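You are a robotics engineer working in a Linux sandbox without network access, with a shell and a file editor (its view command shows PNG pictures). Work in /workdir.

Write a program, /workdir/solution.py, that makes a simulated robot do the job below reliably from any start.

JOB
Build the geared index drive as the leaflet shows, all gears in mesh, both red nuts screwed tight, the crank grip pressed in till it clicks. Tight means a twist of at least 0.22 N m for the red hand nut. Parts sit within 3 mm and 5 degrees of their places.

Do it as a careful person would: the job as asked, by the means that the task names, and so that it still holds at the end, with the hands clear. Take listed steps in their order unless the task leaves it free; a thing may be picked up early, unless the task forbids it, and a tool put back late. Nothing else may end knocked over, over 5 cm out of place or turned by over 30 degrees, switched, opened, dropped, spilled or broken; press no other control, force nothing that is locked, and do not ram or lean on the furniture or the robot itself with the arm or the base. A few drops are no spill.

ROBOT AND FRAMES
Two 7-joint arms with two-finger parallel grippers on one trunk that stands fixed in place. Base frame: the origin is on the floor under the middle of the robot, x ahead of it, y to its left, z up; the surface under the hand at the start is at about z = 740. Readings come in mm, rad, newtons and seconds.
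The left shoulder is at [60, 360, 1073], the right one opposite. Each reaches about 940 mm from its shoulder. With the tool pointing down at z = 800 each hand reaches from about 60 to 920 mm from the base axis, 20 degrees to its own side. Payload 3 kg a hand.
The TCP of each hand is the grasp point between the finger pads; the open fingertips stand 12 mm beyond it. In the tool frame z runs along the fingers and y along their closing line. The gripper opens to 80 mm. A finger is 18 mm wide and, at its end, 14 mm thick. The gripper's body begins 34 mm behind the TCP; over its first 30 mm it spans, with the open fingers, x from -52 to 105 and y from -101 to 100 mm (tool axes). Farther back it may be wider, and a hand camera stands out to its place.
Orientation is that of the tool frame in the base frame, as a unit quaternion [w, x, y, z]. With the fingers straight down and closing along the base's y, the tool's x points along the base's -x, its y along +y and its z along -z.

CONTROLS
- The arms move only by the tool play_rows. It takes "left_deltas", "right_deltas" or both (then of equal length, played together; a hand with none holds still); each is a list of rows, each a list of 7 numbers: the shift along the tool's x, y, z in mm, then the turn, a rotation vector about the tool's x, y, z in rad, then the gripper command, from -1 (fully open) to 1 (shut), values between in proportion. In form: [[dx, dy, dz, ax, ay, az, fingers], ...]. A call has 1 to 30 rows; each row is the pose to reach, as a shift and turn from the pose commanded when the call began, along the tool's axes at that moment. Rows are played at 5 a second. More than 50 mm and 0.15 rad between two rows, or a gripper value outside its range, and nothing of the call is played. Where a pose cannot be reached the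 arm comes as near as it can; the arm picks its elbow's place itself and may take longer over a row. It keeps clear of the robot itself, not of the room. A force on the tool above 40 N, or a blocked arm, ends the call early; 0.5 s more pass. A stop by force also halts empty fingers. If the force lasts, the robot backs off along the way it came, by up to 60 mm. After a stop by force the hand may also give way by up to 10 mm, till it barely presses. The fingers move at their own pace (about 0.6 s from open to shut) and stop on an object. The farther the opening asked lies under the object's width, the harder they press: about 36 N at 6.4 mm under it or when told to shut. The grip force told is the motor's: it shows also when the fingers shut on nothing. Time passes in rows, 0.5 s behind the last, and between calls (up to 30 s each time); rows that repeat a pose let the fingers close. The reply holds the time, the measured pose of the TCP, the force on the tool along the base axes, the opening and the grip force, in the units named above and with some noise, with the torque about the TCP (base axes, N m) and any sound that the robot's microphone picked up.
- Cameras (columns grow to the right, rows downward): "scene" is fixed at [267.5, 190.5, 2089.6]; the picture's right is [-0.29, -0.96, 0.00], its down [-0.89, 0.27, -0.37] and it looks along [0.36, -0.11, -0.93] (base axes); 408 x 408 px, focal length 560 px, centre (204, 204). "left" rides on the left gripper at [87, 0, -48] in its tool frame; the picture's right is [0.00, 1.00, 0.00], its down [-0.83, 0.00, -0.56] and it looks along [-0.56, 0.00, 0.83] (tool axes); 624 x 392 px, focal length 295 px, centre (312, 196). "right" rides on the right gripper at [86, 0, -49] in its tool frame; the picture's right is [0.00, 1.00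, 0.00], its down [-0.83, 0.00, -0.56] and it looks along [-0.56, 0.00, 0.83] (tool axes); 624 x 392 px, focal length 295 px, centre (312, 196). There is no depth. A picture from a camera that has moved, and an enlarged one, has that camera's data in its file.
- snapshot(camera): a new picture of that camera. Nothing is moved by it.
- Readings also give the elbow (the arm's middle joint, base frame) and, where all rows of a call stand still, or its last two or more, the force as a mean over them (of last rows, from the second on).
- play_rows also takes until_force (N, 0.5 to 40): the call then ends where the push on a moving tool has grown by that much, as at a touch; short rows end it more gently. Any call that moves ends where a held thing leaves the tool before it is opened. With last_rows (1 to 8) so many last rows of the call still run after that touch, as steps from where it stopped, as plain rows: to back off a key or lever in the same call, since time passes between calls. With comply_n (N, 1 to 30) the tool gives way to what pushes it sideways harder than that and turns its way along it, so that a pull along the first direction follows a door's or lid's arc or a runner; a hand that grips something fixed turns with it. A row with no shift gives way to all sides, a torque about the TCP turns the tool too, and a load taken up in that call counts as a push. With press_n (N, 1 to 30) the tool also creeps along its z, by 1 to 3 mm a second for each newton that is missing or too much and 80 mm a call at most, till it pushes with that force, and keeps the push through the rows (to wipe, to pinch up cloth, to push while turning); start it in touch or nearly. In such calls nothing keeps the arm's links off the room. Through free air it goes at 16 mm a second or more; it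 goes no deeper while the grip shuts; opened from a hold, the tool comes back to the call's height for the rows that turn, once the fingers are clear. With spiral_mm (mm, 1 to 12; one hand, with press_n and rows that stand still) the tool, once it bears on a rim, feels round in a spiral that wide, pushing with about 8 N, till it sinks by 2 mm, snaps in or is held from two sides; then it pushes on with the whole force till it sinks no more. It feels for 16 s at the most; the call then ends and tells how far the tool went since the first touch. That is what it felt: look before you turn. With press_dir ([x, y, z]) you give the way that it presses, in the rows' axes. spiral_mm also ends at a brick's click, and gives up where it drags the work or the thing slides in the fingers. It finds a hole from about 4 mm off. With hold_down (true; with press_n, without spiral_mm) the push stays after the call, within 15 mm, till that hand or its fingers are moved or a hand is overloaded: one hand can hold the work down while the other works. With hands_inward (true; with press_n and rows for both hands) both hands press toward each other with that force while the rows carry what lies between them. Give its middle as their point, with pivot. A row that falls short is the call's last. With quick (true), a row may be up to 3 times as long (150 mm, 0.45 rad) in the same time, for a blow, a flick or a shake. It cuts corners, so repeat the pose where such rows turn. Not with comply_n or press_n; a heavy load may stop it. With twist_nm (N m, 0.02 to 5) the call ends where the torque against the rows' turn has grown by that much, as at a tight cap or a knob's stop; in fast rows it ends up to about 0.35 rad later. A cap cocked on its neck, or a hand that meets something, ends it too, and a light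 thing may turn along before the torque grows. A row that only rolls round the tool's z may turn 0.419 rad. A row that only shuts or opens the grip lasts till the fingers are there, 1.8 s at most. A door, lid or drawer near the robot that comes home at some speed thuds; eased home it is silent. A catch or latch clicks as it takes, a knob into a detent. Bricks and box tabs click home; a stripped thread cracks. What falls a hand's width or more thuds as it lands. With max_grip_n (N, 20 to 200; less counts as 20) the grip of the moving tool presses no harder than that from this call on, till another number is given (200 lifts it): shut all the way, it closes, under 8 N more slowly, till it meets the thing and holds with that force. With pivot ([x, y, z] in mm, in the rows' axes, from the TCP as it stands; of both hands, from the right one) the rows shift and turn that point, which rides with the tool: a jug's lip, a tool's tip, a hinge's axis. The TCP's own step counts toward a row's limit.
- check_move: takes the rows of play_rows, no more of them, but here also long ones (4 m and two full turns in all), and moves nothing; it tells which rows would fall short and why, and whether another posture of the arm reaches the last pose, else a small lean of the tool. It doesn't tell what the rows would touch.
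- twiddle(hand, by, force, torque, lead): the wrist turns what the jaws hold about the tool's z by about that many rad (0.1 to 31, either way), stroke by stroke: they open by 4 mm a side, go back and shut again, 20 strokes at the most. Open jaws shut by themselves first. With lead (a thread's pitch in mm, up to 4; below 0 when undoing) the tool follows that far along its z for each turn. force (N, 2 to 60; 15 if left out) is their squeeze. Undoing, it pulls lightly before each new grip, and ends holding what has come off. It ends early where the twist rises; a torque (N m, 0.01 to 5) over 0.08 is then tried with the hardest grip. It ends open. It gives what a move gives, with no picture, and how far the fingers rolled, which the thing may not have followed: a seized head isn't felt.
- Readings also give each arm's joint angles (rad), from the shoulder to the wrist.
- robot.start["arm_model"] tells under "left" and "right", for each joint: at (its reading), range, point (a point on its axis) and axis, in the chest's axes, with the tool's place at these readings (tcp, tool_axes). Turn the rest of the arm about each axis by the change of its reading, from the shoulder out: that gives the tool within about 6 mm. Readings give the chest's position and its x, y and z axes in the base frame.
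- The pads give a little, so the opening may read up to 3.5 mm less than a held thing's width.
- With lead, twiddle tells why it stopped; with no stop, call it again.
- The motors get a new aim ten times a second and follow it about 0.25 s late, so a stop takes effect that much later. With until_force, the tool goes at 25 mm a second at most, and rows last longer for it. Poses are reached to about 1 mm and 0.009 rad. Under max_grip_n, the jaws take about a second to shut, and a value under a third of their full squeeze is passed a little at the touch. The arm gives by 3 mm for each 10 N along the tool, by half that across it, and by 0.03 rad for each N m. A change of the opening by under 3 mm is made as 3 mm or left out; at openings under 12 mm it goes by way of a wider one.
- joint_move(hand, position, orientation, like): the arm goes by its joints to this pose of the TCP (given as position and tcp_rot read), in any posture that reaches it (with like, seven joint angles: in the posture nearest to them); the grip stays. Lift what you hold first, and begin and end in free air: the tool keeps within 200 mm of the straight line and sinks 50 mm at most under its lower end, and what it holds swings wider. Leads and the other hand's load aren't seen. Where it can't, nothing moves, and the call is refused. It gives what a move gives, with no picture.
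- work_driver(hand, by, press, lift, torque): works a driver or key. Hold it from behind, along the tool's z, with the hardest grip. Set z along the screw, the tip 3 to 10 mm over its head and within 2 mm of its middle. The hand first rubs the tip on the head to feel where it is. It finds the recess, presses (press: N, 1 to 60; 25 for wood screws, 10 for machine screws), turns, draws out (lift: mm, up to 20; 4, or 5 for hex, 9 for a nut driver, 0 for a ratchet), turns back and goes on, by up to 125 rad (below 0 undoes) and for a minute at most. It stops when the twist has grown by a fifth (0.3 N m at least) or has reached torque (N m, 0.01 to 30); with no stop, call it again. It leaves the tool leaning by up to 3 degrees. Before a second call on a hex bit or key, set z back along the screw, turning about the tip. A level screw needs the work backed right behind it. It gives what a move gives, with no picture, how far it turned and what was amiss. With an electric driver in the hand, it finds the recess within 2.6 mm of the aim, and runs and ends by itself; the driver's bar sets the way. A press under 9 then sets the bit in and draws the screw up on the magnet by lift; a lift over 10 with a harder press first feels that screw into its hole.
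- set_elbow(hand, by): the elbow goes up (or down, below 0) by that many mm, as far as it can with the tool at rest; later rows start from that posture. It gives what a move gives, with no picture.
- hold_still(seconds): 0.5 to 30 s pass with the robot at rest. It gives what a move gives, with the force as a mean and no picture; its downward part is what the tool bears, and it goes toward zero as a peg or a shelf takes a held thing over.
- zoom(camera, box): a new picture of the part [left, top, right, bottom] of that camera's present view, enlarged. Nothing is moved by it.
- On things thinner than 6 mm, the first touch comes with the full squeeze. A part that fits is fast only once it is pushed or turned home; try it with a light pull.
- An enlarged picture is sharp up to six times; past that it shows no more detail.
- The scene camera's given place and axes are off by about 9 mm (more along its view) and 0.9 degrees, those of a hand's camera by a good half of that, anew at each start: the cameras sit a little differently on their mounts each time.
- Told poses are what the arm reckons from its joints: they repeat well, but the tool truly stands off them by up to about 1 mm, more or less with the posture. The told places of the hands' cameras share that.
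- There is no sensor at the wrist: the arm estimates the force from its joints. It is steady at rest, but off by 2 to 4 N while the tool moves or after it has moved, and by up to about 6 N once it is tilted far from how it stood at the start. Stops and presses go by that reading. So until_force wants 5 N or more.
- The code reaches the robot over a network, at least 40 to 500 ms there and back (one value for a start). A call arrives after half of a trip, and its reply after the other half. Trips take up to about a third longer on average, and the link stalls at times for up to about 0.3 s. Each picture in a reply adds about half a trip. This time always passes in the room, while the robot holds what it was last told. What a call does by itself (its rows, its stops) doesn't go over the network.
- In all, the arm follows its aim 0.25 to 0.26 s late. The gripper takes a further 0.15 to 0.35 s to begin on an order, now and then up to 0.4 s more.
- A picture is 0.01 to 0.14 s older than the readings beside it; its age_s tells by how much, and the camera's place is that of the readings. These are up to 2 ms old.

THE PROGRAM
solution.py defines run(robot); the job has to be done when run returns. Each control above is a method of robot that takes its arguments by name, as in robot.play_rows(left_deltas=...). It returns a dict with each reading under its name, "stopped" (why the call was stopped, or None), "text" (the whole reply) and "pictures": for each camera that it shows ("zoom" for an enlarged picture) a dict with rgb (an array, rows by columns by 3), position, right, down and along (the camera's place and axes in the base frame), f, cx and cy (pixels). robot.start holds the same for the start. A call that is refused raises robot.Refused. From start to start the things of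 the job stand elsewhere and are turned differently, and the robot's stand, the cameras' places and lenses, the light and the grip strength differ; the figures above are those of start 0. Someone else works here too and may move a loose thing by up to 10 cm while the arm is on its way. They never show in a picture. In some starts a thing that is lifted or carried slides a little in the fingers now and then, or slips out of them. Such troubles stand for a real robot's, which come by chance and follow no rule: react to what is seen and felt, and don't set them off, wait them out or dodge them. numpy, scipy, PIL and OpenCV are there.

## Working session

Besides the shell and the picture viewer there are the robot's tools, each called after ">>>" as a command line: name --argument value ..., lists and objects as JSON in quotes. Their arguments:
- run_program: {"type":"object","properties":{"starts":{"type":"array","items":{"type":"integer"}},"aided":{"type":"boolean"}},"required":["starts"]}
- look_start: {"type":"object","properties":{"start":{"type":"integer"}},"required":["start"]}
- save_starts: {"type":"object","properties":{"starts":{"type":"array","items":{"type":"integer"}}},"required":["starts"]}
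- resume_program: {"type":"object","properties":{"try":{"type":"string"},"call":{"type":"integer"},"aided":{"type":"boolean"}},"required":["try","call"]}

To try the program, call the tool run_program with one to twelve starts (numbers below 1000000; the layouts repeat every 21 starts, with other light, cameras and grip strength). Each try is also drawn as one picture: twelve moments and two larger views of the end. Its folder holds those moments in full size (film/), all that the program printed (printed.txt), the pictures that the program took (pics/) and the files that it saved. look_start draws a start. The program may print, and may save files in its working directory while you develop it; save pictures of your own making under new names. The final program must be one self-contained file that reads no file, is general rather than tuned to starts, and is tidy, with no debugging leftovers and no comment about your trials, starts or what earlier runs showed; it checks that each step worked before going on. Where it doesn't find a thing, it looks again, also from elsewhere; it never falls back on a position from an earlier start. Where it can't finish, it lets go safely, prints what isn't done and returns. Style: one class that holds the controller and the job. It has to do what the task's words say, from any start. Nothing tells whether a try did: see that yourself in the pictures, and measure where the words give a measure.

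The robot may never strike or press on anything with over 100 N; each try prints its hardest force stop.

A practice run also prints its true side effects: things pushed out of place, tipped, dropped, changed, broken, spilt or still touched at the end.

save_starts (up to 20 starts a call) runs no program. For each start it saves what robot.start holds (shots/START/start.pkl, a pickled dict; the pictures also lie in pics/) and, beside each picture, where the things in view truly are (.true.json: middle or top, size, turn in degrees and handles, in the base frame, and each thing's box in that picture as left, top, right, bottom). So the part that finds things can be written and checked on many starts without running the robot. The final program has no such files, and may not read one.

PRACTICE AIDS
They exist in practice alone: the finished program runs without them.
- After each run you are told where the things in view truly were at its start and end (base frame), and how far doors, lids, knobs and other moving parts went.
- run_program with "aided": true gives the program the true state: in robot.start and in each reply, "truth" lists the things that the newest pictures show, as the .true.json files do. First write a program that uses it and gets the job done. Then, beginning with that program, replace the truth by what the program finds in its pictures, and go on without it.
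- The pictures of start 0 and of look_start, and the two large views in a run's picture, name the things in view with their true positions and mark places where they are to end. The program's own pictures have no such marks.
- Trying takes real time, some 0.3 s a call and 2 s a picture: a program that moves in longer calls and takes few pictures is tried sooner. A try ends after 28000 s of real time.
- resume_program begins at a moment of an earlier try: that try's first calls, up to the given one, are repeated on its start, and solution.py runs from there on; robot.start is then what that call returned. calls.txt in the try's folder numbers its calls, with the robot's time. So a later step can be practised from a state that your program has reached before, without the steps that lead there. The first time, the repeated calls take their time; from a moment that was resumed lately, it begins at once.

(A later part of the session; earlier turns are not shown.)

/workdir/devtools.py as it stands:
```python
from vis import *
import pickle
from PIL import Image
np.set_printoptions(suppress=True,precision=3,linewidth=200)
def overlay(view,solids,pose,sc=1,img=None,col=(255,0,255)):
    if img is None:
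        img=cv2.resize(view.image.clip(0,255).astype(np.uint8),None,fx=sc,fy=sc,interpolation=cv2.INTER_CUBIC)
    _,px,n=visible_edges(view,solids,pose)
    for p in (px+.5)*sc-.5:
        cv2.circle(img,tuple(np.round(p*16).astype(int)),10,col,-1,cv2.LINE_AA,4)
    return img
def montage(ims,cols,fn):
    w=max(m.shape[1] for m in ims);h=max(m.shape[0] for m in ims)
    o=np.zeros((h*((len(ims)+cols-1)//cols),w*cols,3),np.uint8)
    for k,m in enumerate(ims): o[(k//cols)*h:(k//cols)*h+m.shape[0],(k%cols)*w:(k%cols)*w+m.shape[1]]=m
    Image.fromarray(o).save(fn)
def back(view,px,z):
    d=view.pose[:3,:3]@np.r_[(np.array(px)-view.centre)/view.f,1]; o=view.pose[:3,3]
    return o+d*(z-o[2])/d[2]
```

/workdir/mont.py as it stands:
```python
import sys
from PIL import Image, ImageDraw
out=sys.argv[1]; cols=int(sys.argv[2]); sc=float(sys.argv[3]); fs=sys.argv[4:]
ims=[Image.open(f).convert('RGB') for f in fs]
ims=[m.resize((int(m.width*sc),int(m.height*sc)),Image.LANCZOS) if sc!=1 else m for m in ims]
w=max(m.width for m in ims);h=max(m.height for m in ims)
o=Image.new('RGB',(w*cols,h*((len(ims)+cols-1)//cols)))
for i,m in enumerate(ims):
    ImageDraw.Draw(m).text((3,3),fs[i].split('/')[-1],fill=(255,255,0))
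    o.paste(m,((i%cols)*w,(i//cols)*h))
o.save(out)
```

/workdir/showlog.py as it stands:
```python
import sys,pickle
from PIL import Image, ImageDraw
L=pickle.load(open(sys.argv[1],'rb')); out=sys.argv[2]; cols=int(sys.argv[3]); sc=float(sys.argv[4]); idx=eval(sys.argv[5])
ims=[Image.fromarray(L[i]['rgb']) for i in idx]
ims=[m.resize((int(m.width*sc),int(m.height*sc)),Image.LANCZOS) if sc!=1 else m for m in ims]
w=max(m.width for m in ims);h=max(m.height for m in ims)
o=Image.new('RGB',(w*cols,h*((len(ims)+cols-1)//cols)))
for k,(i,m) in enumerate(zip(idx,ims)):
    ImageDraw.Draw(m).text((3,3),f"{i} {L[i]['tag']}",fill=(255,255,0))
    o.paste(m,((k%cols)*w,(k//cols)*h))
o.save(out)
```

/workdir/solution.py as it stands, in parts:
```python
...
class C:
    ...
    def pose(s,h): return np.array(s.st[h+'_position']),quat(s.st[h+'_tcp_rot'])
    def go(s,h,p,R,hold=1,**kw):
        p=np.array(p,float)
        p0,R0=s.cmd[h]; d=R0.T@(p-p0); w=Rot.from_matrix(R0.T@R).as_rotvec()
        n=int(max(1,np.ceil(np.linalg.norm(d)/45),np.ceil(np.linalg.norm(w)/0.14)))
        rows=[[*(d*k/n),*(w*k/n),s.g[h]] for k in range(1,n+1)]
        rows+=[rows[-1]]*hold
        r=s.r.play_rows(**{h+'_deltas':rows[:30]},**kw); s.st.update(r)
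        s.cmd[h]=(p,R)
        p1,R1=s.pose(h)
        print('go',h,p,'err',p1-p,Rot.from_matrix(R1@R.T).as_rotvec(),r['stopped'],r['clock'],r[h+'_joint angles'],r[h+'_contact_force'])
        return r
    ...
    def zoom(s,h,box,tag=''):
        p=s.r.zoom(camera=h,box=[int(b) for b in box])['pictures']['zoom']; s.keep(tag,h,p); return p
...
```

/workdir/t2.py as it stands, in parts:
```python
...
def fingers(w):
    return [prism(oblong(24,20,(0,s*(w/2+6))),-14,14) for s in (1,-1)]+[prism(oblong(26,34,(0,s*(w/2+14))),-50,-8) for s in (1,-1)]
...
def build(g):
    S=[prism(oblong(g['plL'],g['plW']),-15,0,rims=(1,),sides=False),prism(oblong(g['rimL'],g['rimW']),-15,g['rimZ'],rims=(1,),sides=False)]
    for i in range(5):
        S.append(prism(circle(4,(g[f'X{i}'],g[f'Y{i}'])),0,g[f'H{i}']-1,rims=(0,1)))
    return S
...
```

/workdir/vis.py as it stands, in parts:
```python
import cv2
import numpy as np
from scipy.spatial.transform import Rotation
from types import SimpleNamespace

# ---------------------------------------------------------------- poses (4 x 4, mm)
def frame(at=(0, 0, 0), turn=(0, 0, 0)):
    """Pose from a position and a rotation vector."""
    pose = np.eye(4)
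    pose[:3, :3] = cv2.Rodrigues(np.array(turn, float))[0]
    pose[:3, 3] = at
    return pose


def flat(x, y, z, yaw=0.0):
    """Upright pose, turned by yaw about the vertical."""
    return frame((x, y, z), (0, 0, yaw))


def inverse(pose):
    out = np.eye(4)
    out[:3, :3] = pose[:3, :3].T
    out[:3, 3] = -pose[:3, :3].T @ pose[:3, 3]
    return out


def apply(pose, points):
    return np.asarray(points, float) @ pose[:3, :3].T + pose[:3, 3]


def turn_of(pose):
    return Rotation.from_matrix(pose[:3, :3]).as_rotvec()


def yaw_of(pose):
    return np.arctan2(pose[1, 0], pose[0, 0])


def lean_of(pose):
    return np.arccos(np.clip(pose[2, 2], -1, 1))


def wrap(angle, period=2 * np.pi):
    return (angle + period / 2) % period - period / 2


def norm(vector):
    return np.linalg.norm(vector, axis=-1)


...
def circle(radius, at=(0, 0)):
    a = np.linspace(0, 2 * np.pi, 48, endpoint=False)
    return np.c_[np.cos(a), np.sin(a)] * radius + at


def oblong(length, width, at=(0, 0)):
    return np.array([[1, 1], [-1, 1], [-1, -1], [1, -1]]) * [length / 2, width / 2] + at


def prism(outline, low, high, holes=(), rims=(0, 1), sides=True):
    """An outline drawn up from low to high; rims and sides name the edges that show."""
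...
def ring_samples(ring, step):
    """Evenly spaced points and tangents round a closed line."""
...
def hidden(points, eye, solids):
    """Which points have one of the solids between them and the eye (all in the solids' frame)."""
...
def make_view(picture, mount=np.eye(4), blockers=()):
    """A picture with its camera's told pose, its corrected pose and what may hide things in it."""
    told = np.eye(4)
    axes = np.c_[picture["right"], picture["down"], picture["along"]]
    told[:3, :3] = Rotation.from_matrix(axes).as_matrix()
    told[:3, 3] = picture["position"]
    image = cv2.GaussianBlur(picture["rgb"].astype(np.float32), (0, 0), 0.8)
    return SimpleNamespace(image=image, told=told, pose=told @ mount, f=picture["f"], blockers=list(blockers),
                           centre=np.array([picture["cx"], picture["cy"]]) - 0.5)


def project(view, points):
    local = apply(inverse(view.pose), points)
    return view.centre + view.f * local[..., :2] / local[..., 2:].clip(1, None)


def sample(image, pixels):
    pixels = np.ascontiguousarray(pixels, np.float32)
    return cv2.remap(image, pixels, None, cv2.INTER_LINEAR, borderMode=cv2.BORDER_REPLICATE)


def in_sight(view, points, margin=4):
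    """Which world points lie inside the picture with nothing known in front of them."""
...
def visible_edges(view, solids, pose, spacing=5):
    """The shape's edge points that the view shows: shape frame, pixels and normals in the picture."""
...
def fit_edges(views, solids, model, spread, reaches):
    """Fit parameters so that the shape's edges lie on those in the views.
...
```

View /workdir/pics/a.png

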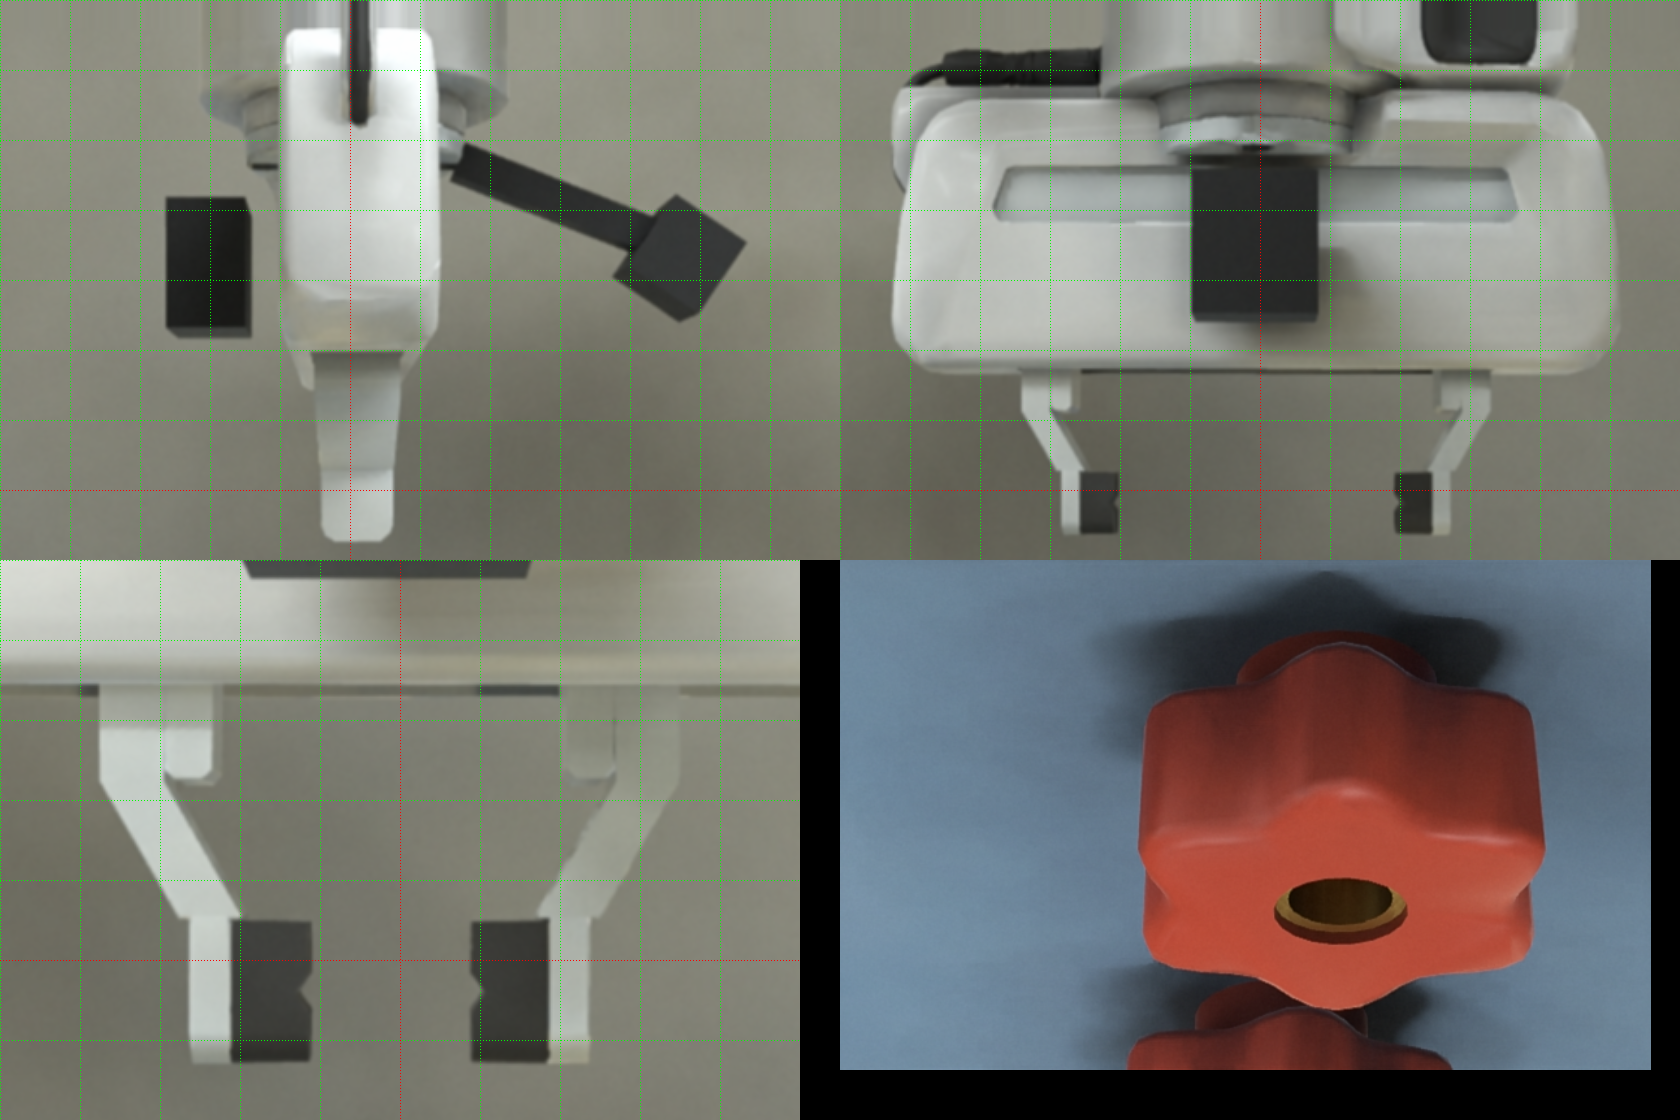

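```bash
cd /workdir
cat > parts.py <<'EOF'


# ---------------------------------------------------------------- the kit

def toothed(teeth):
    """Outline of a module 4 gear with a tooth on its x axis."""
    flank = np.array([(-5.1, 2.65), (-2.5, 2.75), (0, 2.45), (2, 1.8), (3.6, 1.0)]) + [2 * teeth, 0]
    tooth = np.vstack([flank * [1, -1], flank[::-1]]) @ [1, 1j]
    ring = np.concatenate([tooth * np.exp(2j * np.pi * k / teeth) for k in range(teeth)])
    return np.c_[ring.real, ring.imag]


def lobed():
    a = np.linspace(0, 2 * np.pi, 72, endpoint=False)
    return np.c_[np.cos(a), np.sin(a)] * (16.2 + 1.8 * np.cos(6 * a))[:, None]


def surface_points(solids, step=4.0):
    """Points over a shape's sides and tops, for keeping clear of it."""
    points = []
    for solid in solids:
        ring = ring_samples(solid.outline, step)[0]
        for z in np.linspace(solid.low, solid.high, int((solid.high - solid.low) / 7) + 2):
            points.append(np.c_[ring, np.full(len(ring), z)])
        stride = int(2 * step / solid.cell)
        top = np.argwhere(solid.mask[::stride, ::stride])[:, ::-1] * stride * solid.cell + solid.origin
        points.append(np.c_[top, np.full(len(top), solid.high)])
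    return np.vstack(points)


def grasp(width, floor, middle, step=None, first=0.0, spots=(0,)):
    """Jaws across width, with their tips at height floor and their hold about height middle.

    The closing line lies at first plus any multiple of step degrees (any way if None), at x = each of spots.
    """
    angles = np.radians(first + np.arange(0, 360, step or 15))
    return SimpleNamespace(width=width, floor=floor, middle=middle, angles=angles, spots=spots)


def kind(name, solids, face, colour, folds, grasps=()):
    """A sort of thing. face indexes the solid whose top is looked for; it looks the same in folds turns (0: round)."""
    cloud = surface_points(solids)
    return SimpleNamespace(name=name, solids=solids, face=solids[face], colour=np.array(colour), folds=folds,
                           grasps=grasps, cloud=cloud, height=max(s.high for s in solids),
                           radius=norm(cloud[:, :2]).max())


# Pins of the base, from the middle of its top: x, y, height.
LEFT_STUD, MIDDLE_AXLE, INDEX_AXLE, RIGHT_STUD = (-112, 20, 72), (-45, 20, 52), (39, 20, 52), (118, 20, 72)
CRANK_AXLE = (-81, -42.35, 44)
PINS = LEFT_STUD, MIDDLE_AXLE, INDEX_AXLE, RIGHT_STUD, CRANK_AXLE
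BASE_HEIGHT, BOARD_HEIGHT = 18.0, 9.0
BORE = circle(4.2)

# Colours are log(R/G), log(B/G) and log brightness, each less the bench top's.
BASE = kind("base", [prism(oblong(315.6, 206), -18, -5.5, rims=(1,), sides=False),
                     prism(oblong(289.2, 179.2), -6, 0, rims=(1,), sides=False)]
            + [prism(circle(4, pin[:2]), 0, pin[2] - 1) for pin in PINS], 0, (0.25, -0.5, 0.6), 1)
BOARD = kind("peg board", [prism(oblong(195, 125), 0, BOARD_HEIGHT)], 0, (0.4, -0.6, 0.0), 2)
WHITE_SPACER = kind("white spacer", [prism(circle(11.93), 0, 8, [BORE])], 0, (0.25, -0.3, 0.6), 0,
                    [grasp(24, 1.8, 5)])
BLUE_SPACER = kind("blue spacer", [prism(circle(11.93), 0, 21, [BORE])], 0, (-0.4, 0.3, -0.3), 0,
                   [grasp(24, 6, 13)])
MIDDLE_GEAR = kind("middle gear", [prism(toothed(24), 0, 12), prism(oblong(17.8, 17.8), 12, 24, [BORE])],
                   0, (0.25, -0.7, 0.4), 4, [grasp(18, 13.5, 19, 90)])
CRANK_GEAR = kind("crank gear", [prism(toothed(12), 0, 12), prism(circle(12.95), 12, 28),
                                 prism(oblong(17.8, 17.8), 28, 40, [BORE])],
                  0, (0.7, -0.7, -0.1), 4, [grasp(18, 29.5, 35, 90), grasp(26, 14, 21)])
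PINION = kind("pinion", [prism(toothed(12), 0, 12, [oblong(18.8, 18.8)])], 0, (0.55, -0.55, -0.5), 4,
              [grasp(54, 1.5, 7, 30, 15)])
INDEX_GEAR = kind("index gear", [prism(toothed(30), 0, 12), prism(circle(14.95), 12, 23.5, [BORE])],
                  0, (0.25, -0.45, 0.7), 6, [grasp(30, 13.5, 18.5)])
PILLAR = kind("pillar", [prism(circle(9.95), 0, 45, [circle(4.4)])], 0, (0.55, -0.75, 0.15), 0,
              [grasp(20, 31, 38)])
BRIDGE = kind("bridge", [prism(oblong(262, 28), 0, 12, [circle(4.4, (x, 0)) for x in (-115, -48, 36, 115)])],
              0, (0.7, -0.7, -0.1), 1, [grasp(28, 1.5, 7, 180, 90, (0, -40, 40, -80, 80, -110, 110))])
NUT = kind("nut", [prism(circle(11), 0, 6), prism(lobed(), 6, 19, [circle(5.4)])], 1, (1.1, -0.4, -0.2), 6,
           [grasp(32, 4, 12, 60, 30)])
ARM = kind("crank arm", [prism(oblong(57.8, 31.8), 0, 12, [oblong(18.9, 18.9, (-13, 0)), oblong(8.6, 8.6, (17, 0))])],
           0, (0.3, -0.6, 0.4), 1, [grasp(32, 1.5, 7, 180, 90), grasp(58, 1.5, 7, 180)])
GRIP = kind("crank grip", [prism(oblong(8, 8), 0, 10), prism(circle(7), 10, 16), prism(circle(10.3), 16, 41)],
            2, (0.55, -0.45, -0.6), 0, [grasp(21, 24, 31)])


# ---------------------------------------------------------------- finding things

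def tones(image):
    logs = np.log(image + 6)
    return np.dstack([logs[..., 0] - logs[..., 1], logs[..., 2] - logs[..., 1], np.log(image.mean(2) + 6)])


def bench_tones(view):
    """The view's colours measured against those of the blue bench top."""
    colours = tones(view.image)
    blueness = colours[..., 1] - colours[..., 0]
    return colours - np.median(colours[blueness > np.percentile(blueness, 97) - 0.25], axis=0)


def is_bench(colours):
    return (np.abs(colours[..., 1] - colours[..., 0]) < 0.3) & (colours[..., 2] > -1.0)


def likeness(colours, colour):
    return np.exp(-0.5 * (((colours - colour) / [0.16, 0.16, 0.45]) ** 2).sum(-1))


def plan_view(view, z, cell):
    """A level grid of world points at height z under the view, their pixels, and which are in the picture."""
    eye, along = view.pose[:3, 3], view.pose[:3, 2]
    centre = eye + along * (z - eye[2]) / along[2]
    steps = np.arange(-1, 1, cell / (1.1 * (eye[2] - z) + 40)) * (1.1 * (eye[2] - z) + 40)
    points = np.stack([*np.meshgrid(centre[0] + steps, centre[1] + steps), np.full((len(steps),) * 2, z)], -1)
    pixels = project(view, points)
    inside = np.all((pixels > 1) & (pixels < np.array(view.image.shape[1::-1]) - 2), axis=-1)
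    return points, pixels, inside


def candidates(view, sort, level, count=4):
    """Likely upright poses of a thing whose origin is at height level, by its top's outline and colour."""
    cell = 1.2 if sort.radius < 70 else 2.0
    face = sort.face
    points, pixels, inside = plan_view(view, level + face.high, cell)
    image = sample(view.image, pixels)
    gx, gy = (cv2.Sobel(image, cv2.CV_32F, *d, scale=0.25) for d in ((1, 0), (0, 1)))
    doubled = ((gx + 1j * gy) ** 2).sum(2)
    strength = np.sqrt(np.abs(doubled) / (image.mean(2) + 40))
    doubled *= inside * np.minimum(1, strength / 1.5) / (np.abs(doubled) + 1e-6)
    layers = np.dstack([doubled.real, doubled.imag, likeness(sample(bench_tones(view), pixels), sort.colour) * inside])
    layers = cv2.GaussianBlur(layers.astype(np.float32), (0, 0), 0.8)
    rim, tangents = (np.vstack(v) @ [1, 1j] for v in zip(*(ring_samples(r, cell) for r in [face.outline] + face.holes)))
    stride = max(1, int(cell / face.cell))
    top = (np.argwhere(face.mask[::stride, ::stride])[:, ::-1] * stride * face.cell + face.origin) @ [1, 1j]
    half = int(np.abs(rim).max() / cell) + 2
    period = 2 * np.pi / (len(face.outline) // 10 if len(face.outline) > 100 else max(2, sort.folds))
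    yaws = np.arange(0, period, 2.2 / half) if sort.folds else [0.0]
    best, best_yaw = np.full(inside.shape, -9.0), np.zeros(inside.shape)
    for yaw in yaws:
        turn = np.exp(1j * yaw)
        pattern = np.zeros((2 * half + 1, 2 * half + 1, 3), np.float32)
        normals = -(tangents * turn) ** 2
        for layer, spots, values in ((0, rim, normals.real), (1, rim, normals.imag), (2, top, 0.6)):
            spots = spots * turn / cell + half * (1 + 1j)
            np.add.at(pattern[..., layer], (np.rint(spots.imag).astype(int), np.rint(spots.real).astype(int)),
                      values / len(spots))
        score = np.pad(cv2.matchTemplate(layers, pattern, cv2.TM_CCORR), half)
        best_yaw[score > best] = yaw
        best = np.maximum(best, score)
    found = []
    for _ in range(count):
        row, column = np.unravel_index(best.argmax(), best.shape)
        if best[row, column] < 0.45:
            break
        copies = max(1, round(2 * np.pi / period / sort.folds)) if sort.folds else 1
        found.append([flat(*points[row, column, :2], level, best_yaw[row, column] + k * period) for k in range(copies)])
        cv2.circle(best, (int(column), int(row)), min(half, 15), -9, -1)
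    return found


def top_likeness(view, sort, pose):
    """How well the colour of the thing's top, where it shows, suits its sort."""
    face = sort.face
    stride = max(1, int(np.sqrt(face.mask.sum() / 300)))
    top = np.argwhere(face.mask[::stride, ::stride])[:, ::-1] * stride * face.cell + face.origin
    top = np.c_[top, np.full(len(top), face.high)]
    top = apply(pose, top[~hidden(top, apply(inverse(pose), view.pose[:3, 3]), sort.solids)])
    top = top[in_sight(view, top)]
    if len(top) < 20:
        return 0.0
    colour = np.median(sample(bench_tones(view), project(view, top)[None])[0], axis=0)
    top_likeness.last = colour  #DBG
    return likeness(colour, sort.colour)


def fit_pose(views, sort, pose, spread, reaches):
    """Refine a pose; spread is how far it may be off along and about its own x, y and z."""
    spread = np.array(spread, float)
    if not sort.folds:
        spread[5] = 0
    free = np.flatnonzero(spread)

    def model(x, view=None):
        change = np.zeros(6)
        change[free] = x
        return pose @ frame(change[:3], change[3:])

    x, share = fit_edges(views, sort.solids, model, spread[free], reaches)
    return model(x), share
EOF
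cat > build.py <<'EOF'
import sys,os
final=len(sys.argv)>1 and sys.argv[1]=='final'
src=''.join(open(f).read() for f in ('vis.py','parts.py','job.py') if os.path.exists(f))
if final: src=''.join(l for l in src.splitlines(True) if '#DBG' not in l)
open('lib.py','w').write(src)
if not final and os.path.exists('debug.py'): src+='\n\n'+open('debug.py').read()
open('solution.py','w').write(src)
EOF
python3 build.py; sed -i 's/^from vis import/from lib import/' devtools.py
cat > t5.py <<'EOF'
from devtools import *
import json,time
names={'short white spacer':WHITE_SPACER,'tall blue spacer':BLUE_SPACER,'middle gear':MIDDLE_GEAR,'crank gear':CRANK_GEAR,'walnut pinion':PINION,'marked index gear':INDEX_GEAR,'beech pillar':PILLAR,'cherry bridge':BRIDGE,'crank arm':ARM,'red hand nut':NUT,'crank grip':GRIP,'peg board':BOARD,'drive base':BASE}
cols={}
for i in range(12):
    s=pickle.load(open(f'shots/{i}/start.pkl','rb'))
    for h in ('left','right'):
        v=make_view(s['pictures'][h])
        for t in json.load(open(f'shots/{i}/pics/000_{h}.true.json'))['things']:
            if t['name'] not in names: print(t) if i<4 and h=='left' else 0; continue
            k=names[t['name']]
            P=flat(*t['centre'][:2],t['foot_top_z'][0]+(18 if k is BASE else 0),np.radians(t['yaw']))
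            if not in_sight(v,apply(P,k.cloud)).mean()>.9: continue
            best=None
            for dx in (-8,0,8):
              for dy in (-8,0,8):
                Q,sh=fit_pose([v],k,flat(dx,dy,0)@P,[8,8,3,0,0,.03],[5,3,2,1.5])
                if best is None or sh>best[1]: best=(Q,sh)
            top_likeness(v,k,best[0]); cols.setdefault(k.name,[]).append(np.r_[top_likeness.last,best[1]])
for k,c in cols.items():
    c=np.array(c); g=c[c[:,3]>np.median(c[:,3])-.15]; print(k,len(c),len(g),np.median(g,0),'sd',g.std(0),'min',g.min(0),'max',g.max(0))
EOF
time python3 t5.py
```

```text
white spacer 24 21 [ 0.182 -0.181  0.647  0.84 ] sd [0.016 0.02  0.077 0.067] min [ 0.144 -0.208  0.392  0.739] max [ 0.205 -0.131  0.723  1.   ]
blue spacer 12 8 [-0.271  0.272 -0.158  0.978] sd [0.019 0.009 0.043 0.013] min [-0.293  0.258 -0.205  0.956] max [-0.237  0.288 -0.066  1.   ]
middle gear 17 14 [ 0.272 -0.543  0.299  0.851] sd [0.009 0.018 0.069 0.076] min [ 0.252 -0.573  0.129  0.692] max [ 0.281 -0.513  0.431  0.963]
crank gear 14 8 [ 0.556 -0.548 -0.138  0.757] sd [0.009 0.008 0.074 0.057] min [ 0.539 -0.561 -0.312  0.701] max [ 0.563 -0.54  -0.041  0.86 ]
pillar 24 16 [ 0.376 -0.465  0.212  0.912] sd [0.023 0.039 0.111 0.128] min [ 0.325 -0.548 -0.108  0.615] max [ 0.427 -0.393  0.306  0.98 ]
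bridge 23 17 [ 0.555 -0.509 -0.046  0.937] sd [0.008 0.007 0.07  0.04 ] min [ 0.534 -0.521 -0.18   0.841] max [ 0.564 -0.496  0.075  1.   ]
crank arm 13 10 [ 0.248 -0.388  0.381  0.939] sd [0.006 0.007 0.038 0.034] min [ 0.229 -0.397  0.302  0.892] max [ 0.253 -0.377  0.423  1.   ]
nut 46 40 [ 0.971 -0.341 -0.125  0.681] sd [0.139 0.069 0.095 0.071] min [ 0.364 -0.381 -0.558  0.556] max [ 1.016 -0.084 -0.009  0.872]
crank grip 12 7 [ 0.376 -0.316 -0.513  0.795] sd [0.013 0.032 0.034 0.047] min [ 0.368 -0.382 -0.552  0.702] max [ 0.404 -0.284 -0.442  0.861]
base 16 14 [ 0.28  -0.525  0.05   0.881] sd [0.02  0.063 0.202 0.064] min [ 0.247 -0.643 -0.363  0.788] max [ 0.323 -0.438  0.346  0.957]
peg board 12 10 [ 0.297 -0.439  0.082  0.883] sd [0.007 0.01  0.061 0.092] min [ 0.285 -0.451 -0.025  0.727] max [ 0.31  -0.417  0.154  1.   ]
pinion 12 9 [ 0.445 -0.393 -0.414  0.821] sd [0.015 0.028 0.041 0.041] min [ 0.432 -0.451 -0.458  0.778] max [ 0.469 -0.367 -0.333  0.927]
index gear 12 8 [ 0.231 -0.367  0.445  0.915] sd [0.012 0.014 0.038 0.045] min [ 0.207 -0.378  0.409  0.806] max [ 0.242 -0.339  0.528  0.94 ]
real	0m13.433s
user	0m13.221s
sys	0m0.238s
```

```bash
cd /workdir; python3 - <<'EOF'
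import re
s=open('parts.py').read()
for a,b in [("0, (0.25, -0.5, 0.6), 1)","0, (0.26, -0.45, 0.45), 1)"),("(0.4, -0.6, 0.0)","(0.3, -0.44, 0.08)"),("(0.25, -0.3, 0.6)","(0.18, -0.18, 0.62)"),("(-0.4, 0.3, -0.3)","(-0.27, 0.27, -0.16)"),("(0.25, -0.7, 0.4)","(0.27, -0.54, 0.3)"),("0, (0.7, -0.7, -0.1), 4","0, (0.56, -0.55, -0.14), 4"),("(0.55, -0.55, -0.5)","(0.45, -0.39, -0.41)"),("(0.25, -0.45, 0.7)","(0.23, -0.37, 0.45)"),("(0.55, -0.75, 0.15)","(0.38, -0.47, 0.2)"),("0, (0.7, -0.7, -0.1), 1","0, (0.56, -0.51, -0.05), 1"),("(1.1, -0.4, -0.2)","(0.97, -0.34, -0.12)"),("(0.3, -0.6, 0.4)","(0.25, -0.39, 0.38)"),("(0.55, -0.45, -0.6)","(0.38, -0.32, -0.51)"),("[0.16, 0.16, 0.45]","[0.11, 0.11, 0.35]")]:
    assert a in s,a; s=s.replace(a,b)
s=s.replace('''prism(circle(14.95), 12, 23.5, [BORE])],
''','''prism(circle(14.95), 12, 23.5, [BORE])]
                  + [prism(apply(flat(0, 0, 0, k * np.pi / 3), np.c_[oblong(14.8, 3.7, (42, 0)), np.zeros(4)])[:, :2],
                           11.9, 12, rims=(1,), sides=False) for k in range(6)],
''')
s=s.replace('''    period = 2 * np.pi / (len(face.outline) // 10 if len(face.outline) > 100 else max(2, sort.folds))
    yaws = np.arange(0, period, 2.2 / half) if sort.folds else [0.0]
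''','''    yaws = np.arange(0, sort.pitch, 1.6 / half) if sort.folds else [0.0]
''').replace('''        copies = max(1, round(2 * np.pi / period / sort.folds)) if sort.folds else 1
        found.append([flat(*points[row, column, :2], level, best_yaw[row, column] + k * period) for k in range(copies)])
''','''        found.append(flat(*points[row, column, :2], level, best_yaw[row, column]))
''').replace('''    cloud = surface_points(solids)
    return SimpleNamespace(name=name, solids=solids, face=solids[face], colour=np.array(colour), folds=folds,
                           grasps=grasps, cloud=cloud, height=max(s.high for s in solids),
                           radius=norm(cloud[:, :2]).max())''','''    cloud = surface_points(solids)
    corners = len(solids[face].outline)
    pitch = 2 * np.pi / (corners // 10 if corners > 100 else max(2, folds))
    return SimpleNamespace(name=name, solids=solids, face=solids[face], colour=np.array(colour), folds=folds,
                           pitch=pitch, grasps=grasps, cloud=cloud, height=max(s.high for s in solids),
                           radius=norm(cloud[:, :2]).max())''')
s+='''

def fit_any_turn(views, sort, pose, spread, reaches):
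    """Refine a pose, trying each turn in which the outline alone looks the same."""
    pose, share = fit_pose(views, sort, pose, spread, reaches)
    turns = np.arange(sort.pitch, 2 * np.pi / sort.folds - 0.01, sort.pitch) if sort.folds else []
    if share < 0.4 or not len(turns):
        return pose, share
    others = [fit_pose(views, sort, pose @ flat(0, 0, 0, a), spread, reaches[-1:]) for a in [0, *turns]]
    return fit_pose(views, sort, max(others, key=lambda fit: fit[1])[0], spread, reaches[-2:])


def find(view, sort, level):
    """Things of this sort standing at this level in the view, as (merit, pose), the best first."""
    found = []
    for pose in candidates(view, sort, level):
        pose, share = fit_any_turn([view], sort, pose, (3, 3, 1.5, 0, 0, 0.05), (3, 2, 1.5))
        if share > 0.45 and in_sight(view, apply(pose, sort.cloud)).mean() > 0.6:
            found.append((share * (0.5 + 0.5 * top_likeness(view, sort, pose)), pose))
    return sorted(found, key=lambda f: -f[0])
'''
open('parts.py','w').write(s)
s=open('vis.py').read()
s=s.replace("np.array(view.image.shape[1::-1])","view.size").replace('''centre=np.array([picture["cx"], picture["cy"]]) - 0.5)''','''centre=np.array([picture["cx"], picture["cy"]]) - 0.5, size=np.array(image.shape[1::-1]))''')
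open('vis.py','w').write(s)
EOF
sed -i 's/np.array(view.image.shape\[1::-1\])/view.size/' parts.py; python3 build.py
cat > t6.py <<'EOF'
from devtools import *
import json,time
exec(open('t5.py').read().split('cols={}')[0].split('\n',2)[2])
L=pickle.load(open('runs/004_start0/log.pkl','rb'))
g,M,B=pickle.load(open('cal0.pkl','rb'))
TR=json.load(open('shots/0/pics/000_scene.true.json'))['things']
for i,h in ((0,'left'),(0,'right')):
    s=pickle.load(open(f'shots/{i}/start.pkl','rb'))
    v=make_view(s['pictures'][h],M[h])
    for n,k in names.items():
        if k is BASE: continue
        ts=[t for t in TR if t['name']==n]
        t0=time.time(); F=find(v,k,ts[0]['foot_top_z'][0]-.4)
        print(h,n,round(time.time()-t0,1),end=': ')
        for m,P in F:
            t=min(ts,key=lambda t:norm(P[:2,3]-t['centre'][:2])); d=P[:3,3]-np.r_[t['centre'][:2],t['foot_top_z'][0]]
            print(f"{m:.2f}", (d.round(1),round(np.degrees(wrap(yaw_of(P)-np.radians(t['yaw']),2*np.pi/k.folds))) if k.folds else '') if norm(d)<8 else ('FALSE',P[:2,3].round()),end=' | ')
        print()
EOF
python3 t6.py
```

```text
left short white spacer 0.3: 0.74 (array([-1.1, -0. , -0.4]), '') | 0.72 (array([-0.6,  0.8, -0.4]), '') | 0.38 ('FALSE', array([736., 357.])) | 0.35 ('FALSE', array([622., 444.])) | 
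left tall blue spacer 0.2: 0.81 (array([-1. , -0.8, -0.5]), '') | 0.41 ('FALSE', array([633., 371.])) | 0.41 ('FALSE', array([649., 316.])) | 0.36 ('FALSE', array([729., 351.])) | 
left middle gear 0.5: 0.81 (array([-0.4, -0.4,  0.2]), 0) | 
left crank gear 0.7: 0.70 (array([-1.2, -0.6, -0.4]), 0) | 
left walnut pinion 0.7: 
left marked index gear 0.6: 
left beech pillar 0.2: 0.94 (array([-1.2, -0.2, -0.4]), '') | 0.90 (array([-1. ,  0.4, -0.3]), '') | 
left cherry bridge 1.8: 0.92 (array([-2.3,  0.6, -0.2]), 0) | 0.60 ('FALSE', array([857., -45.])) | 0.55 ('FALSE', array([859.,  55.])) | 0.53 ('FALSE', array([858.,  -9.])) | 
left crank arm 3.0: 0.86 (array([-1. , -0.5,  0. ]), -1) | 
left red hand nut 0.8: 0.68 (array([-1.9, -0. , -0.5]), 1) | 0.63 (array([-1.7,  1.2, -0.6]), 0) | 0.30 ('FALSE', array([843., 379.])) | 
left crank grip 0.2: 0.69 (array([-2.7, -0.9, -0.3]), '') | 
left peg board 1.6: 0.60 (array([-1.3, -0.2, -0.9]), 0) | 0.38 ('FALSE', array([738., 166.])) | 0.37 ('FALSE', array([738., -28.])) | 
right short white spacer 0.1: 
right tall blue spacer 0.1: 0.26 ('FALSE', array([ 641., -161.])) | 0.24 ('FALSE', array([ 839., -112.])) | 
right middle gear 0.4: 0.89 (array([-1.4, -0.6,  1.7]), 0) | 
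right crank gear 0.5: 0.30 ('FALSE', array([ 647., -308.])) | 
right walnut pinion 0.5: 0.85 (array([-1.2,  0. , -0.5]), 0) | 
right marked index gear 0.6: 0.95 (array([-2.2,  0.7,  1.1]), 0) | 
right beech pillar 0.1: 
right cherry bridge 1.3: 0.56 ('FALSE', array([857., -52.])) | 0.50 ('FALSE', array([857., -20.])) | 0.44 ('FALSE', array([857., -82.])) | 
right crank arm 2.6: 
right red hand nut 0.5: 0.60 (array([-2.8, -0.7, -0.4]), 0) | 0.49 (array([-2.2,  0.4, -0.3]), 0) | 
right crank grip 0.1: 0.47 ('FALSE', array([ 616., -301.])) | 0.35 ('FALSE', array([955.,  23.])) | 0.24 ('FALSE', array([ 951., -184.])) | 
right peg board 1.2: 0.55 ('FALSE', array([739., -24.])) | 
```

```bash
cd /workdir; python3 - <<'EOF'
s=open('parts.py').read()
s=s.replace("share * (0.5 + 0.5 * top_likeness(view, sort, pose))","share * top_likeness(view, sort, pose) ** 0.3")
open('parts.py','w').write(s)
EOF
cat > job.py <<'EOF'


# ---------------------------------------------------------------- the hand

SIDE = {"left": 1, "right": -1}
FINGERS_DOWN = np.diag([-1.0, 1, -1, 1])
FINGERTIP = 12.0


def tool_pose(at, yaw, tilt=0.0):
    """Fingers down, leaning by tilt away from the camera's side; at yaw 0 the camera is on the robot's side."""
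    return flat(*at, yaw) @ frame(turn=(0, -tilt, 0)) @ FINGERS_DOWN


def raised(pose, by):
    return frame((0, 0, by)) @ pose


def heading(tool):
    return np.arctan2(-tool[0, 1], tool[1, 1])


def finger_solids(opening):
    """The fingers, a little oversize, as they hide things from the camera."""
    return [prism(oblong(width, thick, (0, side * (opening / 2 + middle))), low, high)
            for side in (1, -1) for width, thick, middle, low, high in ((21, 16, 8.5, -7, 13.5), (25, 22, 18, -40, -5))]


def hand_boxes(opening):
    """The hand as boxes (middle, half size) in the tool frame; the first two are the pads, short of their tips."""
    pads = [((0, side * (opening / 2 + 7.5), 1.5), (9.5, 7.5, 7.5)) for side in (1, -1)]
    shanks = [((0, side * (opening / 2 + 17.5), -20), (11, 9.5, 14)) for side in (1, -1)]
    return np.array(pads + shanks + [((0, 0, -87), (22, 103, 53)), ((-37, 0, -64), (16, 17, 20)),
                                     ((67, 0, -74), (46, 15, 27)), ((0, 0, -180), (48, 48, 80))])


def box_gap(points, pose, boxes):
    """Least distance from world points to boxes that stand in the frame pose."""
    local = apply(inverse(pose), points)
    local = local[np.all(np.abs(local) < np.max(np.abs(boxes[:, 0]) + boxes[:, 1], axis=0) + 40, axis=1)]
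    outside = np.abs(local[:, None] - boxes[:, 0]) - boxes[:, 1]
    return np.min(norm(outside.clip(0, None)) + outside.max(-1).clip(None, 0), initial=40)


def lowest(pose, boxes):
    return np.min(apply(pose, boxes[:, 0])[:, 2] - boxes[:, 1] @ np.abs(pose[2, :3]))


def bounds(sort):
    low, high = sort.cloud.min(0), sort.cloud.max(0)
    return np.array([[(low + high) / 2, (high - low) / 2]])


def hold_pose(way, angle, spot, tilt):
    """The tool in a part's frame for one way of grasping it."""
    reach = (way.middle - way.floor - 9 * abs(np.sin(tilt))) / np.cos(tilt)
    return tool_pose((spot, 0, way.middle), angle - np.pi / 2, tilt) @ frame((0, 0, reach - FINGERTIP))


# ---------------------------------------------------------------- the job

class Builder:
    """Finds the kit with the hand cameras and builds the drive in the leaflet's order."""

    def __init__(self, robot):
        self.robot = robot
        self.state = dict(robot.start)
        self.jaw = {hand: 80.0 for hand in SIDE}
        self.mount = {hand: np.eye(4) for hand in SIDE}
        self.lens = {hand: inverse(self.tool(hand)) @ make_view(robot.start["pictures"][hand]).told for hand in SIDE}
        self.cameras = {hand: robot.start["pictures"][hand] for hand in SIDE}
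        self.arms = {hand: self.measure_arm(hand) for hand in SIDE}
        self.base = None
        self.bench = None
        self.leaflet = np.zeros((0, 3))
        self.board = self.new_part(BOARD)
        middle = self.new_part(MIDDLE_GEAR, MIDDLE_AXLE, 8)
        crank = self.new_part(CRANK_GEAR, CRANK_AXLE, 8, middle)
        pinion = self.new_part(PINION, MIDDLE_AXLE, 20, middle)
        arm = self.new_part(ARM, CRANK_AXLE, 36, crank)
        self.parts = [self.new_part(WHITE_SPACER, MIDDLE_AXLE, 0), self.new_part(WHITE_SPACER, CRANK_AXLE, 0),
                      self.new_part(BLUE_SPACER, INDEX_AXLE, 0), middle, crank, pinion,
                      self.new_part(INDEX_GEAR, INDEX_AXLE, 21, pinion),
                      self.new_part(PILLAR, LEFT_STUD, 0), self.new_part(PILLAR, RIGHT_STUD, 0),
                      self.new_part(BRIDGE, (3, 20, 72), 45),
                      self.new_part(NUT, LEFT_STUD, 57), self.new_part(NUT, RIGHT_STUD, 57),
                      arm, self.new_part(GRIP, CRANK_AXLE, 38, arm)]

    @staticmethod
    def new_part(sort, pin=None, level=0, mate=None):
        """pose is in the world while loose, in the tool while in hand, and in the base's frame once fitted."""
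        return SimpleNamespace(sort=sort, pin=pin, level=level, mate=mate, pose=None, hand=None, fitted=False)

    # ------------------------------------------------------------ arms

    def call(self, control, **arguments):
        reply = getattr(self.robot, control)(**arguments)
        self.state.update(reply)
        return reply

    def tool(self, hand):
        w, x, y, z = self.state[f"{hand}_tcp_rot"]
        return frame(self.state[f"{hand}_position"], Rotation.from_quat([x, y, z, w]).as_rotvec())

    def opening(self, hand):
        return self.state[f"{hand}_gripper_width"]

    def measure_arm(self, hand):
        model = self.state["arm_model"][hand]
        shoulder, elbow, wrist = np.array(model["point"])[[0, 3, 4]]
        offset = np.array(model["tcp"]) - wrist
        along = abs(offset @ model["axis"][6])
        return SimpleNamespace(shoulder=self.state["chest position"] + shoulder @ np.array(self.state["chest axes"]),
                               span=norm(elbow - shoulder) + norm(wrist - elbow), along=along,
                               across=np.sqrt(offset @ offset - along ** 2), roll=model["range"][6])

    def spare_reach(self, hand, tool):
        """How far the arm is from being stretched out at this pose."""
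        arm = self.arms[hand]
        line = tool[:3, 3] - arm.along * tool[:3, 2] - arm.shoulder
        along = line @ tool[:3, 2]
        return arm.span - np.hypot(norm(line - along * tool[:3, 2]) - arm.across, along)

    def roll(self, hand, tool):
        """The last joint's angle at this pose, about, and the arm's bearing."""
        arm = self.arms[hand]
        line = tool[:3, 3] - arm.along * tool[:3, 2] - arm.shoulder
        bearing, middle = np.arctan2(line[1], line[0]), np.mean(arm.roll)
        return middle + wrap(SIDE[hand] * (heading(tool) - bearing) - middle), bearing

    def reaches(self, hand, tool, spare=8):
        low, high = self.arms[hand].roll
        return self.spare_reach(hand, tool) > spare and low + 0.2 < self.roll(hand, tool)[0] < high - 0.1

    def pulled_in(self, hand, tool, spare=25):
        """The pose, slid toward the shoulder as far as it takes to reach it."""
        toward = (self.arms[hand].shoulder - tool[:3, 3]) * [1, 1, 0]
        for _ in range(80):
            if self.spare_reach(hand, tool) > spare:
                break
            tool = frame(5 * toward / norm(toward)) @ tool
        return tool

    def between(self, hand, start, goal, step, pace=1.0):
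        """Poses up to goal, turning the way that the wrist allows; pace above 1 turns late, below 1 early."""
        yaws = [bearing + SIDE[hand] * roll for roll, bearing in (self.roll(hand, start), self.roll(hand, goal))]
        leans = [flat(0, 0, 0, -yaw) @ pose for yaw, pose in zip(yaws, (start, goal))]
        lean = turn_of(inverse(leans[0]) @ leans[1])
        line = goal[:3, 3] - start[:3, 3]
        turn = np.hypot(yaws[1] - yaws[0], norm(lean)) * max(1, pace)
        count = int(max(norm(line) * max(1, 1 / pace) / step, turn / min(0.13, step / 200))) + 1
        poses = []
        for t in np.arange(1, count + 1) / count:
            gone, turned = (t, t ** pace) if pace >= 1 else (t ** (1 / pace), t)
            pose = flat(0, 0, 0, yaws[0] + turned * (yaws[1] - yaws[0])) @ leans[0] @ frame(turn=turned * lean)
            pose[:3, 3] = start[:3, 3] + gone * line
            poses.append(pose)
        return poses

    def play(self, hand, steps, **options):
        """Play poses given in the tool's present frame; a held thing that gets away ends the step."""
        rows = [[*map(float, step[:3, 3]), *map(float, turn_of(step)), 1 - self.jaw[hand] / 40] for step in steps]
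        reply = self.call("play_rows", **{f"{hand}_deltas": rows}, **options)
        self.check_hold(hand)
        return reply

    def check_hold(self, hand):
        part = self.held(hand)
        if part and self.opening(hand) < min(way.width for way in part.sort.grasps) - 7:
            part.hand = part.pose = None
            raise RuntimeError(f"the {part.sort.name} slipped out of the fingers")

    def follow(self, hand, poses, **options):
        """Go through world poses; returns why the arm stopped early, if it did."""
        for i in range(0, len(poses), 22):
            back = inverse(self.tool(hand))
            reply = self.play(hand, [back @ pose for pose in poses[i:i + 22]], **options)
            if reply["stopped"]:
                return reply["stopped"]
        return None

    def move(self, hand, goal, step=40, **options):
        return self.follow(hand, self.between(hand, self.tool(hand), goal, step), **options)

    def rise(self, hand, by, step=15, **options):
        return self.move(hand, raised(self.tool(hand), by), step, **options)

    def settle(self, hand, goal):
        """Close the last tenths of a millimetre."""
        for _ in range(4):
            miss = inverse(self.tool(hand)) @ goal
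            if norm(miss[:3, 3]) < 0.3 and norm(turn_of(miss)) < 0.004:
                break
            self.move(hand, goal, 15)

    def set_jaws(self, hand, opening):
        self.jaw[hand] = float(np.clip(opening, 0, 80))
        self.play(hand, [np.eye(4)])

    def travel(self, hand, goal):
        """Go to goal: straight up, across just over everything in the way, and straight down."""
        start, cloud = self.tool(hand), self.obstacles()
        best = None
        for level in min(start[2, 3], goal[2, 3]) + np.array([0, 20, 40, 60, 90, 120, 160]):
            ends = [raised(pose, max(0, level - pose[2, 3])) for pose in (start, goal)]
            for pace in (1, 2.5, 0.4):
                across = self.between(hand, *ends, 30 if self.held(hand) else 45, pace)
                gap = min(min(self.gap(hand, pose, cloud), self.spare_reach(hand, pose) + 10) for pose in across)
                if best is None or gap > best[0] + 1:
                    best = gap, ends, across
                if gap > 14:
                    break
            if best[0] > 14:
                break
        gap, ends, across = best
        if gap < 3:
            raise RuntimeError("no clear way for the hand")
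        up = self.between(hand, start, ends[0], 25) if ends[0][2, 3] > start[2, 3] else []
        down = self.between(hand, ends[1], goal, 25) if ends[1][2, 3] > goal[2, 3] else []
        stopped = self.follow(hand, up + up[-1:] + across + (across[-1:] + down if down else []))
        if stopped or norm(self.tool(hand)[:3, 3] - goal[:3, 3]) > 8:
            raise RuntimeError(f"the {hand} hand didn't get there ({stopped})")

    def park(self, hand):
        shoulder = self.arms[hand].shoulder
        place = shoulder + [470, 0, -90]
        if norm(self.tool(hand)[:3, 3] - place) > 20:
            self.travel(hand, tool_pose(place, 0))

    def take_turn(self, hand):
        """Get the other hand out of this one's way."""
        other = "left" if hand == "right" else "right"
        if SIDE[other] * self.tool(other)[1, 3] < 330 or self.tool(other)[2, 3] < self.bench_level() + 200:
            self.park(other)

    # ------------------------------------------------------------ what stands where

    def bench_level(self):
        return 740.0 if self.base is None else self.base[2, 3] - BASE_HEIGHT

    def held(self, hand):
        return next((part for part in self.parts if part.hand == hand), None)

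    def pose_of(self, part):
        if part.hand:
            return self.tool(part.hand) @ part.pose
        return self.base @ part.pose if part.fitted else part.pose

    def standing(self, but=None):
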